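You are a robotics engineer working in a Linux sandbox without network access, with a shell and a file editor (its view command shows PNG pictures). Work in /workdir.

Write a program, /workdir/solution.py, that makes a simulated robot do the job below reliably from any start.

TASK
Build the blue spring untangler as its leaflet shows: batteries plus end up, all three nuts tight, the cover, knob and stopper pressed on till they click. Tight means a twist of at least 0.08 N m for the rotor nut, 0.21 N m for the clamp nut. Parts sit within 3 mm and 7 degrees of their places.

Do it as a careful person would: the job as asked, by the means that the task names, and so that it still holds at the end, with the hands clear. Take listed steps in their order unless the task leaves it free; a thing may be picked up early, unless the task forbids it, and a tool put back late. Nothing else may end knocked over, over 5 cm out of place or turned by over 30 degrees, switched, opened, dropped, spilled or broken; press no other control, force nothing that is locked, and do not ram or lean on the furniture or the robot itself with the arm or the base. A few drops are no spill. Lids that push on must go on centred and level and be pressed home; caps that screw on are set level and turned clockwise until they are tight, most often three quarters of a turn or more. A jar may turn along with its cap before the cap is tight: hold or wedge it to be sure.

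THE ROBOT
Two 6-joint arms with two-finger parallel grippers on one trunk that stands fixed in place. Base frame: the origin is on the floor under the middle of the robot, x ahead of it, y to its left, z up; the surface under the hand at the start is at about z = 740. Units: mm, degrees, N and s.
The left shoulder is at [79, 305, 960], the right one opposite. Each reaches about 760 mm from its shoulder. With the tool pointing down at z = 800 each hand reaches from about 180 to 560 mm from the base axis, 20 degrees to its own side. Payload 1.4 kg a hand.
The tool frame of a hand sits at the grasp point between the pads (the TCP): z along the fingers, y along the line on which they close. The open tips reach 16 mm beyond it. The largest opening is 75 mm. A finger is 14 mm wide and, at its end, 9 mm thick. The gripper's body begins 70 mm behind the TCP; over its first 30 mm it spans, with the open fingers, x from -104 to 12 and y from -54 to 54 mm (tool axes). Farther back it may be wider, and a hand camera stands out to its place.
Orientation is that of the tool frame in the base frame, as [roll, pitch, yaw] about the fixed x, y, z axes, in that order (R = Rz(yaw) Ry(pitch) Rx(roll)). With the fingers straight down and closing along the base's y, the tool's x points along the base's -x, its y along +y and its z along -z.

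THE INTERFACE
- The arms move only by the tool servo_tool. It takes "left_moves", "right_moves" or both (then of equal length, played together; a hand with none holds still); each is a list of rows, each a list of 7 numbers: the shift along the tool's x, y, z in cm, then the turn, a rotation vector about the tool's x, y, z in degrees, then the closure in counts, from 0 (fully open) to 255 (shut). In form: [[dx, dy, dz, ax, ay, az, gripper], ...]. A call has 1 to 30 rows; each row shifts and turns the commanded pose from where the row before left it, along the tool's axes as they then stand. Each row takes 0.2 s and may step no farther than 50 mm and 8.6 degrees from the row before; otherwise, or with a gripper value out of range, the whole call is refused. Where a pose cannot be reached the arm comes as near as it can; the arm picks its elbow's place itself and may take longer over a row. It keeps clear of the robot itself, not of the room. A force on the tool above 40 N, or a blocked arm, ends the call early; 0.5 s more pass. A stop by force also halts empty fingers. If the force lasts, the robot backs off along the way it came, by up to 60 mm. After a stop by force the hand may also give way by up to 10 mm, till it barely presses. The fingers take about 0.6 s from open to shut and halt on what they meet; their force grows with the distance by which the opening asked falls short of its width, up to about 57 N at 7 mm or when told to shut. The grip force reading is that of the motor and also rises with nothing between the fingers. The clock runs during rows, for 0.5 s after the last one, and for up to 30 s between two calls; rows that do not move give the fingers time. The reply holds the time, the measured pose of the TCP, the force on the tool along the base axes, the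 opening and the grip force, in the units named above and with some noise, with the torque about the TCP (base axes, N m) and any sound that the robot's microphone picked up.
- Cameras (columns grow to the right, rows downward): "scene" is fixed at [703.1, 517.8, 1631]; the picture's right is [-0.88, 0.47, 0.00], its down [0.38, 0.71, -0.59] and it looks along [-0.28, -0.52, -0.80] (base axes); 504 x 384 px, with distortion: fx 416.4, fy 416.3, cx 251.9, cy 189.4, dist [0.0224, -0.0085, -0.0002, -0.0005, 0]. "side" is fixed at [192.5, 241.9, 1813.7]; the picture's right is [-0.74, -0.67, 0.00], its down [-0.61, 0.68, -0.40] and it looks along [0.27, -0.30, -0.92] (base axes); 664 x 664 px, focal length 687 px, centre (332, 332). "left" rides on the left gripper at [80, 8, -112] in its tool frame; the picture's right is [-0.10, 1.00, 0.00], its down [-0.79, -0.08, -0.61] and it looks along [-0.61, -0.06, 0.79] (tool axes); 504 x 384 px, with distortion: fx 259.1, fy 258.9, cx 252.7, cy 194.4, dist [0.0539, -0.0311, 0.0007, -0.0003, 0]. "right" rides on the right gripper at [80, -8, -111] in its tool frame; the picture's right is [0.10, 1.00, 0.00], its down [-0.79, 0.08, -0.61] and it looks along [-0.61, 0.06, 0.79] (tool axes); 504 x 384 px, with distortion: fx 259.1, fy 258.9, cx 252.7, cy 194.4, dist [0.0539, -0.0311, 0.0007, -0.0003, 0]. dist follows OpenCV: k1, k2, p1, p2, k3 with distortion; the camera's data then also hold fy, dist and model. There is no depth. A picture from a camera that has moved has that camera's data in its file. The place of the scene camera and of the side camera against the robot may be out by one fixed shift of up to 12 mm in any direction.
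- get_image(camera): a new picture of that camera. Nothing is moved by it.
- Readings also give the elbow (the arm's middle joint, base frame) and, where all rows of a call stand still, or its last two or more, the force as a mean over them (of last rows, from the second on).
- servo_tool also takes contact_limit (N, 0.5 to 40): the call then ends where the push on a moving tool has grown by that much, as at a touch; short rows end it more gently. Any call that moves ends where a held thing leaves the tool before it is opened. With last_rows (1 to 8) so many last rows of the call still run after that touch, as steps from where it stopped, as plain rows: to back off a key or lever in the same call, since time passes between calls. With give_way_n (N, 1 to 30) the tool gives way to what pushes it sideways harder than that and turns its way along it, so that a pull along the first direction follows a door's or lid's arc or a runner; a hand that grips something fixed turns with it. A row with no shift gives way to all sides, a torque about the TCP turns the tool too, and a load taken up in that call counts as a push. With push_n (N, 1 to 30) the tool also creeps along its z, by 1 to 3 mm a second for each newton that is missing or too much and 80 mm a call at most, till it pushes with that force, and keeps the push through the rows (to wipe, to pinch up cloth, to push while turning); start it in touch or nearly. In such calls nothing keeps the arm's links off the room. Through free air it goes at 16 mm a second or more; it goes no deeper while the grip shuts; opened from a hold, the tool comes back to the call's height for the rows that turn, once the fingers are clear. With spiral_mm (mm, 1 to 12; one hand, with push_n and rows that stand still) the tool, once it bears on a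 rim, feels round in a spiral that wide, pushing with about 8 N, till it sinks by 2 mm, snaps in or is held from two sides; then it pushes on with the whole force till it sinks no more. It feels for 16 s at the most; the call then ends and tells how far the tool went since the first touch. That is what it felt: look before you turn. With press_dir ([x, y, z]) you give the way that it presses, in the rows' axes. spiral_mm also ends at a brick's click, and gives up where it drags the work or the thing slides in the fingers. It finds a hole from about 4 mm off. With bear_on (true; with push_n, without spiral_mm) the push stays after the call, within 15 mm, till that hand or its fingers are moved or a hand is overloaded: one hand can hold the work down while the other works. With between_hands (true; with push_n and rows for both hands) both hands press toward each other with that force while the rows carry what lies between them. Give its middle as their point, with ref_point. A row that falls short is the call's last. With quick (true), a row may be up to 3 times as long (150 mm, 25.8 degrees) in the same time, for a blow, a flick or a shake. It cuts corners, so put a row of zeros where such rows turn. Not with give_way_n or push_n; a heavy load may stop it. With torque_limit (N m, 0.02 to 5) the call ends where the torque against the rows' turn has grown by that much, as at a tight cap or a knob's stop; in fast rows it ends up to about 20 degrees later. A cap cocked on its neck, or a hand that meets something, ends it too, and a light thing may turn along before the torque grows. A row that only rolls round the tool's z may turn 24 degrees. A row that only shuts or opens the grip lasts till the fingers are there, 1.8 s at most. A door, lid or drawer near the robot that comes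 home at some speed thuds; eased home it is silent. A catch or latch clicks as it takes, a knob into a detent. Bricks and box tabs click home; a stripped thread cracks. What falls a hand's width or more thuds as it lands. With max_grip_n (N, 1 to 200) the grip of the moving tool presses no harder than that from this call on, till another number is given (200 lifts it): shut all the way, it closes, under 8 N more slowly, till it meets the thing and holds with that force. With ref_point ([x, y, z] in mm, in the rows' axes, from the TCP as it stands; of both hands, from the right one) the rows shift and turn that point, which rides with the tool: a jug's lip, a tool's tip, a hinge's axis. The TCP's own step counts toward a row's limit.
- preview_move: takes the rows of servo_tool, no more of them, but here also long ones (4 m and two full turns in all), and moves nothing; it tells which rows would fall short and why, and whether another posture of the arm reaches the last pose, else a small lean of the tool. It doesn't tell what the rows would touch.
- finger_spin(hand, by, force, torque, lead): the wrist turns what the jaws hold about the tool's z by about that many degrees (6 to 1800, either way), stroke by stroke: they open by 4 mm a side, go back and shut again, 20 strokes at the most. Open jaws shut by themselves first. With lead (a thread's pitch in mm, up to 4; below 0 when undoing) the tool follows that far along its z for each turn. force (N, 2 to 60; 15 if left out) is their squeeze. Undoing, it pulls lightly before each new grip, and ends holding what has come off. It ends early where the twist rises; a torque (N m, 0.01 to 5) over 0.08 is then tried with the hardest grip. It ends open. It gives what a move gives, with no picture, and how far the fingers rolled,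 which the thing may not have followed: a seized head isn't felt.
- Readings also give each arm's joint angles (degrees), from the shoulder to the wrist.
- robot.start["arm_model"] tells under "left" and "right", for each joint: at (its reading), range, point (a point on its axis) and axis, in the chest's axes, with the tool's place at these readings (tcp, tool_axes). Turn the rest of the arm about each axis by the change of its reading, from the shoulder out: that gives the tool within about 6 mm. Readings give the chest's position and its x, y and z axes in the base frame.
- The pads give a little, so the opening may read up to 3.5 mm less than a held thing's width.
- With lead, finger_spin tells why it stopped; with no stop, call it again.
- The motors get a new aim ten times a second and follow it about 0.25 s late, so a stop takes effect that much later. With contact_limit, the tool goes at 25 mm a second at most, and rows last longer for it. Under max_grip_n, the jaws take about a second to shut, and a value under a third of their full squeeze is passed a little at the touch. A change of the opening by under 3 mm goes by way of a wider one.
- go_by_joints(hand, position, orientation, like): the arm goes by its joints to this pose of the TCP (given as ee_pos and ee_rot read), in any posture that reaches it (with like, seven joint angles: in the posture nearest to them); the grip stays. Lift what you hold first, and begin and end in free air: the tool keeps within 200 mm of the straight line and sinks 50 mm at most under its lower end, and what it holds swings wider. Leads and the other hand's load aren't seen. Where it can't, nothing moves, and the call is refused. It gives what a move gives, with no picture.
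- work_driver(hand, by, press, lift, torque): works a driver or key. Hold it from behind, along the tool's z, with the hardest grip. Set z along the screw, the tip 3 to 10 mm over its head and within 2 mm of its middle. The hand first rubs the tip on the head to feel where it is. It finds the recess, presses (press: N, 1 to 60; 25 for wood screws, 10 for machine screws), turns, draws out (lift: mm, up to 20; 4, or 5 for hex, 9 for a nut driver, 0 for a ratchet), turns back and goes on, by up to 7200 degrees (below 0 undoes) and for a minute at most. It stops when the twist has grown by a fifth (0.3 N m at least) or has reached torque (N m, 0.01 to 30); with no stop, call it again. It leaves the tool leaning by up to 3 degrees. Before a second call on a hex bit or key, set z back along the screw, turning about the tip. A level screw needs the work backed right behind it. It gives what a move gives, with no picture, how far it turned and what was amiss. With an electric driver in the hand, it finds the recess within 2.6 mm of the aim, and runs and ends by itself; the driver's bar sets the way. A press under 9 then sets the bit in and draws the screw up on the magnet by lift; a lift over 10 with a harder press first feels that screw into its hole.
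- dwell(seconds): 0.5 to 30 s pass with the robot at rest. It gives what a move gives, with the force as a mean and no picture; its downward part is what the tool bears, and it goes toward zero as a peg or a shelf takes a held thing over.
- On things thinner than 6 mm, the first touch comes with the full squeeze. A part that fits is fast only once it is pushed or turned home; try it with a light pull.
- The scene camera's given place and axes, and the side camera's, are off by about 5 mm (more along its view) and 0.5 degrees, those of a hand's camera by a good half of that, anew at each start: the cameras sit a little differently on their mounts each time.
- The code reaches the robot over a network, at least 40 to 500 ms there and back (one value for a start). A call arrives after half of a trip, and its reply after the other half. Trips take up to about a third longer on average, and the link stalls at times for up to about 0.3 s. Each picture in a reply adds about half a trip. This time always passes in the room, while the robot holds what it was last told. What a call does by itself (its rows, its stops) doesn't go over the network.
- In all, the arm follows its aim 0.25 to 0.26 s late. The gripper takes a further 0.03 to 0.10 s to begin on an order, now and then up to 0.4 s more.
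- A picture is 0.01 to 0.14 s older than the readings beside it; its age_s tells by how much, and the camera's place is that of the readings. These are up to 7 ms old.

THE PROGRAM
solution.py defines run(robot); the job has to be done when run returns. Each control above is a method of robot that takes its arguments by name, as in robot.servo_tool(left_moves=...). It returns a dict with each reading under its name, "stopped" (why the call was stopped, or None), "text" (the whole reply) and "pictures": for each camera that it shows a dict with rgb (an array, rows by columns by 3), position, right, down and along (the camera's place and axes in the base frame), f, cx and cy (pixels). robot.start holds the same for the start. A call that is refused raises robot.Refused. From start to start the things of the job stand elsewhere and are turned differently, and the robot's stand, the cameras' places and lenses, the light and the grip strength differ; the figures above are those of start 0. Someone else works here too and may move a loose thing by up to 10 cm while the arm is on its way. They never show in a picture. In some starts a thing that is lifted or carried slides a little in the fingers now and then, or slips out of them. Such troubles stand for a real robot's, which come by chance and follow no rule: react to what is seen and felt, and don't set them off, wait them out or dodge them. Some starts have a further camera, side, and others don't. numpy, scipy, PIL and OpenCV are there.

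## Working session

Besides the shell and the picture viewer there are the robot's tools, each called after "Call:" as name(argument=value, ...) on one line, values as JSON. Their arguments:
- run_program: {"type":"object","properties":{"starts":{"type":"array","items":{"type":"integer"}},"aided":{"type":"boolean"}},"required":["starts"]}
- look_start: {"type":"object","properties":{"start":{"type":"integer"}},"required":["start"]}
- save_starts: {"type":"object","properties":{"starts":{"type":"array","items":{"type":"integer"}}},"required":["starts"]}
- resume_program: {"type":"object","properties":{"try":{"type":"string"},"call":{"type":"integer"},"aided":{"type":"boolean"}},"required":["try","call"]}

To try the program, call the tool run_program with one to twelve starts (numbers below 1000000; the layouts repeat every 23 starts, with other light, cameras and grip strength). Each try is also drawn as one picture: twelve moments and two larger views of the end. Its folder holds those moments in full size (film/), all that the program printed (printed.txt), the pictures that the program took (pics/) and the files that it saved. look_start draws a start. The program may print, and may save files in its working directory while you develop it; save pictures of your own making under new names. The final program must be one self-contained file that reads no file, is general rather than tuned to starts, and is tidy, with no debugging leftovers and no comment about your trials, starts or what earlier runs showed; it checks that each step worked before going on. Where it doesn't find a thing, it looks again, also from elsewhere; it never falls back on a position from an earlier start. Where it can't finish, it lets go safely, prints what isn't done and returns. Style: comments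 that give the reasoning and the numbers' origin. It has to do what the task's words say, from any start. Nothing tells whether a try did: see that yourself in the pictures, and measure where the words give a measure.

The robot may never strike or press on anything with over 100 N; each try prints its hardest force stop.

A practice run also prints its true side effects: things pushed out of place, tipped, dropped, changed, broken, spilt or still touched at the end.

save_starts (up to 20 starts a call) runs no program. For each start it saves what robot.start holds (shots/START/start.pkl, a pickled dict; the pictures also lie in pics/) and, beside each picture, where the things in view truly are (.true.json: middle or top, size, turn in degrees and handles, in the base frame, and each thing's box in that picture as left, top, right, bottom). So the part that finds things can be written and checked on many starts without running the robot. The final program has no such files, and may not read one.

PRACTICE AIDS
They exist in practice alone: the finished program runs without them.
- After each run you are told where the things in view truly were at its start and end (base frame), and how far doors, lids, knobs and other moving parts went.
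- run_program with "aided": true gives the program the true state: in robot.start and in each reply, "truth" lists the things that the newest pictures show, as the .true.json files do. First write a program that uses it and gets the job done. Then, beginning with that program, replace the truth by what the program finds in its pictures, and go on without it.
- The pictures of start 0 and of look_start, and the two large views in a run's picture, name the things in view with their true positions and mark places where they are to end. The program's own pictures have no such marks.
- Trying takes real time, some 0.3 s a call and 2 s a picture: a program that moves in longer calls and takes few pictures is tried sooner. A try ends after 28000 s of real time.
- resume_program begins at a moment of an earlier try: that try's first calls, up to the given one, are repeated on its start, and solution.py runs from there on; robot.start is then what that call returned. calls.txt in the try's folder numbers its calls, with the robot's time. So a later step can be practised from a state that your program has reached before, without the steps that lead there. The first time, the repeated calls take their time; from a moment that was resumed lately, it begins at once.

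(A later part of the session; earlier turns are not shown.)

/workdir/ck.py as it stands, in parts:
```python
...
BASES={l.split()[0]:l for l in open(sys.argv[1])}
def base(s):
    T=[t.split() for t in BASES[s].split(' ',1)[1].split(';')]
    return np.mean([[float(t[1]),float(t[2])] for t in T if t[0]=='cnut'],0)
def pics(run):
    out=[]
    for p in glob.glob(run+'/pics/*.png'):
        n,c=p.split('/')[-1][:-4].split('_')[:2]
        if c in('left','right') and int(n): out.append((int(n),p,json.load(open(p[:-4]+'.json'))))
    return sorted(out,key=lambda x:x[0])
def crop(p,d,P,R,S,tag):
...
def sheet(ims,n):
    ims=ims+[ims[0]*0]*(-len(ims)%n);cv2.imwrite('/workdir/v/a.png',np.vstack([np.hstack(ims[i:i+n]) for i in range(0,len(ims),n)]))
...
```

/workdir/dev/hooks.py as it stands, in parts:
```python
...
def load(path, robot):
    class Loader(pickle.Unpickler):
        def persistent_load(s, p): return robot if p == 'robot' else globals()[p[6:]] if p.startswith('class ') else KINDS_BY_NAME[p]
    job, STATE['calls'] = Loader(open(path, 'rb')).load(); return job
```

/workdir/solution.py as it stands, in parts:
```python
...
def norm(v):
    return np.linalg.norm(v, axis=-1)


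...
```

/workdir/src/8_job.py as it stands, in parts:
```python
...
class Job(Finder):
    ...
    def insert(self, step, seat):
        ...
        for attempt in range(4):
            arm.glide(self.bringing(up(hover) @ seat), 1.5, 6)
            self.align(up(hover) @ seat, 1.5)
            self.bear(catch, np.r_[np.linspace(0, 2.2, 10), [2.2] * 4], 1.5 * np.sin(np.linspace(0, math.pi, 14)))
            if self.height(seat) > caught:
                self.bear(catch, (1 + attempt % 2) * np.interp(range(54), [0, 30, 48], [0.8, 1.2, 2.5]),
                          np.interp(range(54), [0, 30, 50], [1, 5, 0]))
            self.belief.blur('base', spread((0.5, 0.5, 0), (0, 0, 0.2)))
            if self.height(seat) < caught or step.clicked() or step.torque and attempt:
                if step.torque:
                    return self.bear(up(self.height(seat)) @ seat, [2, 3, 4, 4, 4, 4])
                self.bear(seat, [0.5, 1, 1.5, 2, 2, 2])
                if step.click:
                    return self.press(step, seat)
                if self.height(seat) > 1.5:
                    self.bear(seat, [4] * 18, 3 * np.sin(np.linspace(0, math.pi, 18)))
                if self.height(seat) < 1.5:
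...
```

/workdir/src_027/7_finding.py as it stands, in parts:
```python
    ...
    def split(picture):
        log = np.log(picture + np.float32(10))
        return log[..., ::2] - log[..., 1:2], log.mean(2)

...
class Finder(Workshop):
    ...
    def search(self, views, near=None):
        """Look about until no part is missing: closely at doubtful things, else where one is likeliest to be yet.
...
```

View /workdir/v/a.png

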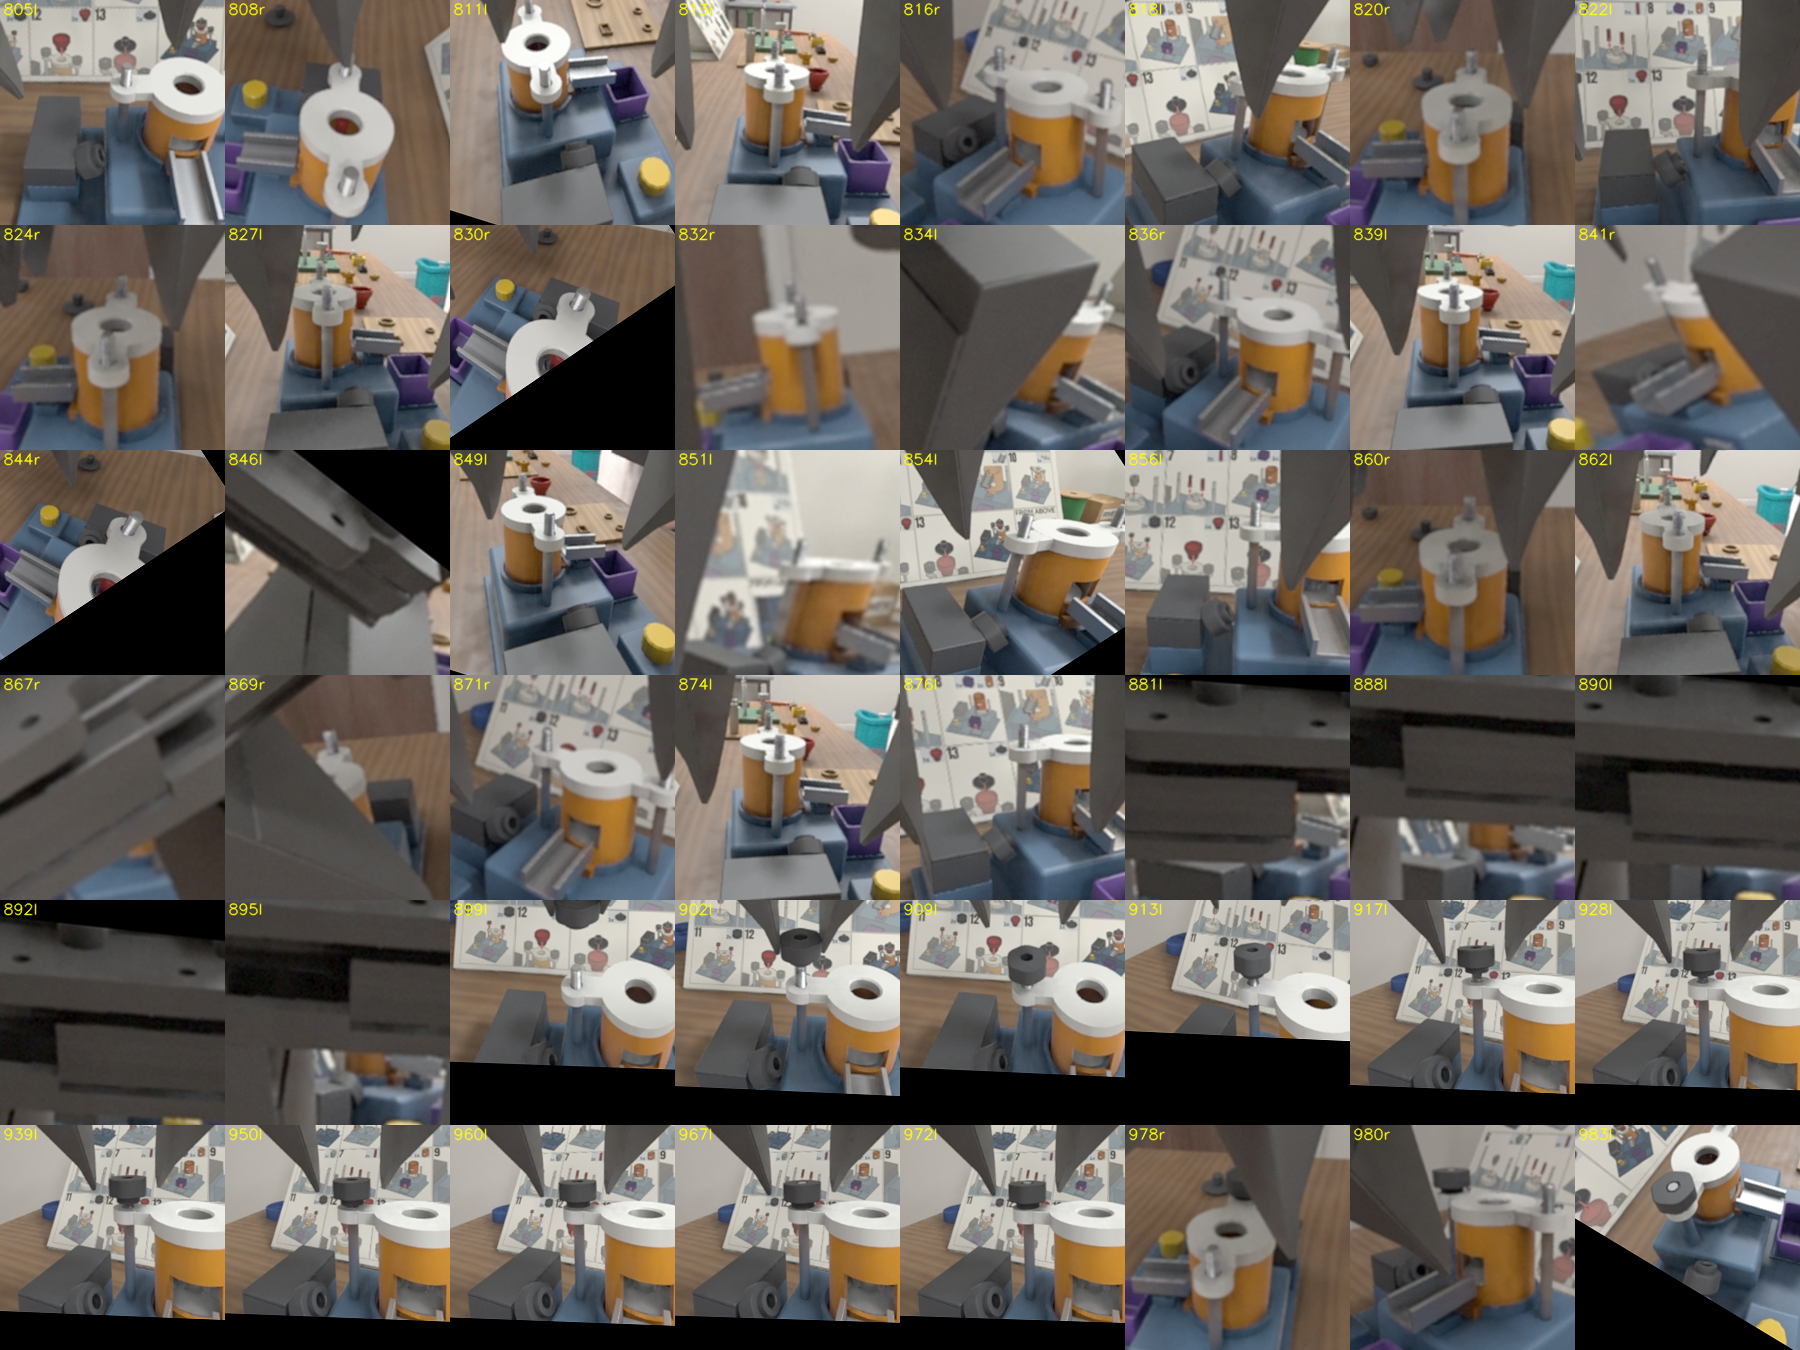

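```bash
cd /workdir && python3 - <<'EOF'
import sys; sys.argv=['x','ends28.txt']
exec(open('ck.py').read().split("if __name__")[0])
run='runs/028_start220'; ims=[]
P=[x for x in pics(run) if 765<x[0]<807 or 896<x[0]<910]
print([(x[0],x[1].split('_')[-1][0]) for x in P])
for n,p,d in P:
    im=crop(p,d,[535,100,890],55,300,f"{n}{p.split('_')[-1][0]}")
    if im is not None: ims.append(im)
print(len(ims)); sheet(ims[-18:],6)
EOF
awk '$1>735 && $1<775' runs/028_start220/calls.txt | tr '\n' ';'
```

```text
[(767, 'r'), (768, 'l'), (771, 'r'), (772, 'l'), (774, 'r'), (775, 'l'), (780, 'r'), (781, 'l'), (783, 'r'), (784, 'l'), (792, 'r'), (793, 'l'), (796, 'l'), (799, 'r'), (805, 'l'), (898, 'r'), (899, 'l'), (901, 'r'), (902, 'l'), (908, 'r'), (909, 'l')]
21
736 1905.3 s servo_tool;737 1905.4 s get_image;738 1911.1 s servo_tool;739 1917.1 s servo_tool;740 1917.2 s get_image;741 1918.7 s go_by_joints;742 1919.6 s go_by_joints;743 1925.9 s servo_tool;744 1926.0 s get_image;745 1937.5 s servo_tool;746 1937.7 s get_image;747 1948.0 s servo_tool;748 1953.7 s servo_tool;749 1953.8 s get_image;750 1965.8 s servo_tool;751 1971.0 s servo_tool;752 1971.1 s get_image;753 1976.1 s servo_tool;754 1976.2 s get_image;755 1988.2 s servo_tool;756 1993.3 s servo_tool;757 1993.4 s get_image;758 2002.1 s servo_tool;759 2002.2 s get_image;760 2010.4 s servo_tool;761 2010.5 s get_image;762 2018.6 s servo_tool;763 2018.7 s get_image;764 2025.6 s servo_tool;765 2025.8 s get_image;766 2036.7 s servo_tool;767 2036.8 s get_image;768 2047.9 s servo_tool;769 2051.2 s servo_tool;770 2051.3 s get_image;771 2058.1 s servo_tool;772 2058.2 s get_image;773 2062.1 s servo_tool;774 2062.3 s get_image;
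```

View /workdir/v/a.png

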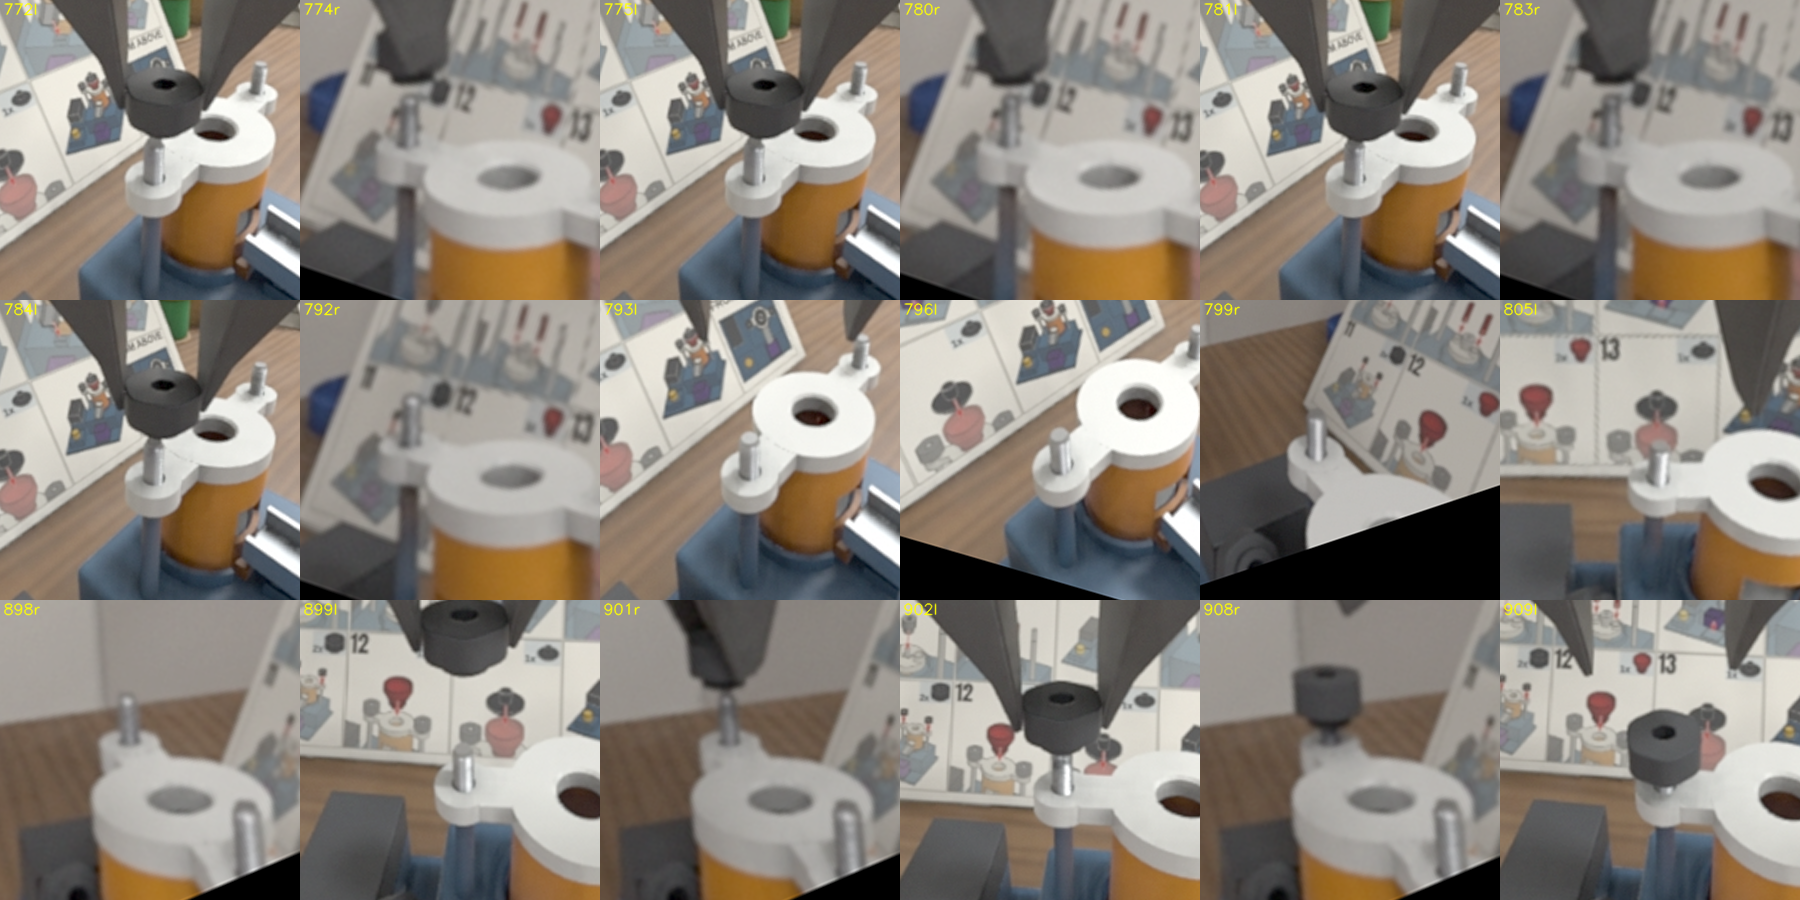

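```bash
cd /workdir && python3 - <<'EOF'
import glob,re
for f in sorted(glob.glob('runs/0[12]*/log.txt')):
    if f<'runs/017': continue
    L=open(f).read().split('\n'); i=0
    while i<len(L):
        m=re.search(r' insert (rotor nut|clamp nut)',L[i])
        if m:
            j=i+1; seq=[]
            while j<len(L) and 'let_go' not in L[j] and 'SETBACK' not in L[j]:
                b=re.search(r' bear .*?\[\s*(\S+)\s+(\S+)\s+(\S+?)\s*\]',L[j])
                if b: seq.append(round(float(b.group(3))-(74.7 if m.group(1)=='rotor nut' else 124.4),1))
                j+=1
            if len(seq)>2:
                nxt=[l for l in L[j:j+40] if 'SETBACK' in l or 'measure' in l][:1]
                print(f.split('/')[1],m.group(1),seq,'|',L[j][12:70].strip(),'|',nxt and nxt[0][12:90].strip())
            i=j
        i+=1
EOF
cat runs/02[123]*/log.txt | grep -c " insert \(rotor\|clamp\) nut"; grep -n "step.torque and attempt" -r src* | cut -c1-60
```

```text
018_start116 clamp nut [16.6, 8.0, 7.6] | let_go 38.0 | measure height 7.23 base -6.4
018_start118 clamp nut [15.8, 6.8, 6.2] | let_go 44.0 | measure height 6.25 base -6.6
018_start128 rotor nut [10.3, 9.7, 8.9, 4.3] | let_go 27.8 | measure height 6.74 base 0.1
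018_start132 clamp nut [18.1, 17.9, 8.3, 7.1] | let_go 44.0 | measure height 7.76 base -4.2
018_start133 clamp nut [15.9, 10.5, 7.0] | let_go 44.0 | measure height 7.72 base -0.0
021_start142 clamp nut [15.0, 10.1, 7.5] | let_go 44.0 | measure height 7.14 base -0.3
021_start148 clamp nut [18.0, 8.4, 7.5] | let_go 44.0 | measure height 7.28 base -0.2
021_start153 clamp nut [17.5, 7.6, 6.3] | let_go 44.0 | measure height 8.14 base -0.4
021_start157 clamp nut [17.5, 7.9, 7.3] | let_go 44.0 | measure height 6.85 base 0.2
022_start173 rotor nut [12.3, 6.2, 5.9] | let_go 33.8 | measure height 6.73 thread 6.00 base 0.8
023_start191 clamp nut [18.0, 10.4, 7.2] | let_go 44.0 | measure height 7.71 thread 7.50 base -3.8
023_start195 rotor nut [12.2, 11.6, 5.9, 4.5] | let_go 33.8 | measure height 6.71 thread 6.00 base 0.4
023_start195 clamp nut [16.6, 8.3, 6.5] | let_go 44.0 | measure height 7.60 thread 7.50 base 0.2
023_start195 clamp nut [16.3, 8.9, 7.1] | let_go 44.0 | measure height 8.00 thread 7.50 base 0.3
88
src/8_job.py:262:            if self.height(seat) < caught o
src_017/8_job.py:214:            if self.height(seat) < caug
src_018/8_job.py:241:            if self.height(seat) < caug
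src_021/8_job.py:259:            if self.height(seat) < caug
src_022/8_job.py:260:            if self.height(seat) < caug
src_022b/8_job.py:260:            if self.height(seat) < cau
src_023/8_job.py:262:            if self.height(seat) < caug
src_027/8_job.py:262:            if self.height(seat) < caug
```

```bash
cd /workdir && sed -n '/def settle/,/def pull/p' src/4_arms.py; sed -n '/def observe/,/def body/p' src/6_workshop.py | head -90
```

```text
    def settle(self, q, within, via, pace=1.0, upright=0.4):
        """Come to rest at the reading q, in free air.

        Each try scatters by 0.7 mm sideways and up to 3 mm in height; the mean of what is missing, as under a
        part's weight, is added to the aim.
        """
        q, via = self.allowed(q), [self.allowed(x) for x in via]
        for attempt in range(4):
            self.send([x + self.sag for x in via + self.shaken([q] * 9, self.DYING)], pace)
            via, self.sag = [], np.clip(self.sag + (q - self.q) / (2 + attempt / 2), -1.2, 1.2)
            if self.miss(q, upright) < within * (1 + attempt / 6):
                return
        if self.miss(q) > within + 4:
            self.aim = None
            raise Setback(f'the {self.hand} arm stays {self.miss(q):.0f} mm from where it is sent')

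    def line(self, T, step):
        """Readings along the straight way from here to the tool pose T."""
        here = self.tool().T
        x = untwist(inv(here) @ T)
        n = math.ceil(max(norm(x[:3]), 150 * norm(x[3:])) / step + 1e-6)
        way = self.joints(np.array([here @ twist(x * k / n) for k in range(1, n + 1)]))
        if not np.isfinite(way).all():
            raise Setback('out of reach')
        return way

    def glide(self, T, within, step=8.0, upright=0.4):
        """Straight to the tool pose T, shaking on the way so that friction doesn't bend the line."""
        way = self.line(T, step)
        self.settle(way[-1], within, self.shaken(way, [1.4] * (len(way) - 1)), upright=upright)

    def grip(self, opening, squeeze=200, then=()):
        """Move the fingers while the arm stands still; then it may go on along a way."""
        self.opening, self.squeeze = opening, squeeze
        if self.aim is None:
            self.take_aim()
        self.send([backward(self.side, self.aim), *then])

    def straining(self, q, point, direction=(0, 0, -1)):
        """How far the aim must lie beyond the posture q for each newton of a push at this point."""
        return np.degrees(direction @ jacobian(self.side, q, point)[:3] / self.STIFFNESS)

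    def bear(self, T, point, forces, radii=0.0, wiggle=0.0):
        """Go straight down to the tool pose T, then push down at the point with these forces, a row for each.

        Meanwhile the aim circles at these radii, and turns to and fro about the point by wiggle degrees for
        each mm of them. An aim that simply lay deeper would push the part outward as well.
        """
        turn, radii = np.arange(len(forces)) * 0.75, radii * np.ones(len(forces))
        moves = [shift(r * math.cos(a), r * math.sin(a), 0) @ Rz(wiggle * r * math.sin(0.6 * a))
                 for r, a in zip(radii, turn)]
        circling = self.joints(shift(*point) @ moves @ shift(*-point) @ T)
        way = np.vstack([self.line(T, 4), circling + np.outer(forces, self.straining(self.q, point))])
        if not np.isfinite(way).all():
            raise Setback('out of reach')
        self.send(self.shaken(way + self.sag, [1.4] * (len(way) - 1) + [0]), 0.9)

    def pull(self, way):
    def observe(self, view, mesh, anchor, others, least=0.5):
        """Fit a mesh, whose pose anchor() estimates, among the other meshes; learn from the fit if it is good.

        It is good if the share least of its edge points lie on edges; where few are in sight, three quarters must.
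        """
        def predict():
            return view.arm.camera(view.q).inv() @ anchor()

        expected, scene = predict().T, Scene(union(others).at(inv(view.arm.camera(view.q).T)))
        doubt = self.belief.doubt(predict()) + spread(0.25, 0.15)
        corners = mesh.V[::1 + len(mesh.V) // 12]
        # how far off the mesh may be in the picture says how widely to search
        moved = np.array([view.pixel(move(expected @ twist(x), corners)) for x in np.linalg.cholesky(doubt).T])
        pixels = np.median(norm(norm(moved - view.pixel(move(expected, corners))).T))
        rolls, reach = (-4, 0, 4) if pixels > 12 else (0,) if pixels > 4 else (), int(min(3 * pixels, 80))
        starts = [expected] + [best_shift(view, mesh, Rz(roll) @ expected, reach, scene) for roll in rolls]
        sigmas = (4, 3, 2, 1.5, 1, 0.7) if pixels > 4 else (3, 2, 1.2, 0.7) if pixels > 1.8 else (2, 1.4, 1, 0.7)
        step = 3.0 if len(mesh.V) > 600 else 2.0
        fits = [Fit(view, mesh, expected, doubt, scene, start, sigmas, step) for start in starts]
        fit = max(fits, key=lambda fit: fit.proof)
        fit.good = fit.count >= 12 and fit.share >= max(least, 0.75 * (fit.count < 20))
        if fit.good:
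            self.belief.learn(predict, fit, doubt)
            view.T = view.arm.camera(view.q).T
        return fit

    def second_guess(self, name, doubt, observe):
        """Fit again with more doubt about a thing that may have slid; the doubt stays only if the fit is good."""
        known = self.belief.P.copy()
        self.belief.blur(name, doubt)
        fit = observe()
        self.belief.P = self.belief.P if fit.good else known
        return fit

    def see_base(self, view):
        """Where the base does not fit, it may have slid; that is believed only if it then fits much better."""
        def observe(least):
            return self.observe(view, self.built(), lambda: self.belief['base'], others, least)

        before, others = self.belief.base(), self.loose() + [arm.mesh() for arm in self.arms]
        fit = observe(0.45 if self.surveyed else 0.5)
        if self.surveyed and not fit.good and fit.count > 200:
            fit = self.second_guess('base', spread((6, 6, 0), (0, 0, 3)), lambda: observe(max(fit.share + 0.12, 0.5)))
        if self.surveyed:
            self.rebase(before)
        return fit

    def see_focus(self, view, least=0.55):
        others = self.loose(self.focus) + [self.built().at(self.belief.base())] + [arm.mesh() for arm in self.arms]
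        fit = self.observe(view, self.focus.kind.mesh, self.anchor, others, least)
        self.placed()
        return fit

    def see_fingers(self, view):
        arm = view.arm
        return self.observe(view, fingers(arm.width), arm.tool, [PALM.at(arm.tool().T)])

    def look(self, arm, least=0.55):
        """A picture of the part in focus; whether that was where it should be, or had only slid in the fingers.

        Among the leaflet's print, two thirds of a small part's edges can be found by chance; a slide must do better.
        """
        view = arm.view()
        self.base_seen = self.see_base(view).good
        fit = self.see_focus(view, least)
        self.in_sight = fit.count >= 20
        if self.holder and self.in_sight and fit.share < 0.65:
            return self.second_guess('part', spread((5, 0.2, 5), (0.5, 6, 0.5)),
                                     lambda: self.see_focus(view, max(fit.share + 0.2, 0.69))).good or fit.good
        return fit.good

    def cargo(self, arm, q):
        """Points of the arm at the reading q, with what it holds."""
        if arm is not self.holder:
            return arm.points(q)
        return np.vstack([arm.points(q), move(self.anchor(q).T, self.focus.kind.points[::4])])

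    def clearance(self, arm, *postures):
        """A function of the arm's reading: its distance from the room, and from the other arm in those postures.

        The other arm counts 35 mm larger, since the robot keeps a distance of its own. While a part is missing,
        it might stand anywhere.
        """
        floor = TABLE + max((kind.height for kind in self.missing()), default=0)
        room = cKDTree(self.obstacles(self.focus if self.holder else None))
        mates = [cKDTree(self.cargo(self.other(arm), q)) for q in postures if np.isfinite(q).all()]

        def gap(q):
            P = self.cargo(arm, q)
            return min([P[:, 2].min() - floor, room.query(P, distance_upper_bound=70)[0].min()]
```

```bash
cd /workdir && sed -i 's/ or step.clicked() or step.torque and attempt:/ or step.clicked():/' src/8_job.py && ./build.sh && diff runs/028_start220/solution.py solution.py; python3 unused.py; awk 'length>120' solution.py; rm -rf src_029; cp -r src src_029
cat > ck2.py <<'EOF'
"""ck2.py ENDS GLOB : end frame and both cells of each run"""
import sys
exec(open('ck.py').read().split("if __name__")[0])
ends,cells=[],[]
for run in sorted(glob.glob(sys.argv[2])):
    s=run.split('start')[1]
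    if s not in BASES: continue
    b=base(s); p=sorted(glob.glob(run+'/film/*.png'))[-1]; d=json.load(open(run+'/pics/000_scene.json'))
    k=400/384; d['f']*=k; d['cy']*=k; d['cx']=d['cx']*k+(640-504*k)/2
    ends.append(crop(p,d,[b[0]-20,b[1]+20,830],135,270,s))
    T=[t.split() for t in BASES[s].split(' ',1)[1].split(';')]; c=[[float(t[1]),float(t[2])] for t in T if t[0]=='cover'][0]; got=[]
    for n,p,d in pics(run):
        if n>480: break
        v=np.array([*c,795])-d['position']; dist=np.linalg.norm(v); im=crop(p,d,[*c,795],60,270,f'{s} #{n}')
        if im is None or dist>520: continue
        h=cv2.cvtColor(im[50:220,25:245],cv2.COLOR_BGR2HSV); g=((h[...,0]>50)&(h[...,0]<85)&(h[...,1]>80)&(h[...,2]>70))
        got.append((n,g.sum(),g.any(0).sum(),im))
    last=max(x[0] for x in got if x[1]>900); got=[x for x in got if last-55<x[0]<=last]
    cells.append(max(got,key=lambda x:x[2]*np.sqrt(x[1]))[3])
pad=[ends[0]*0]*(-len(ends)%6); sheet(ends+pad+cells,6)
EOF
python3 ck2.py ends28.txt 'runs/028_start*'
```

```text
2419c2419
<             if self.height(seat) < caught or step.clicked() or step.torque and attempt:
---
>             if self.height(seat) < caught or step.clicked():
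def run 2668
attr __dict__ 597
attr __dict__ 1095
never passed mesh q
```

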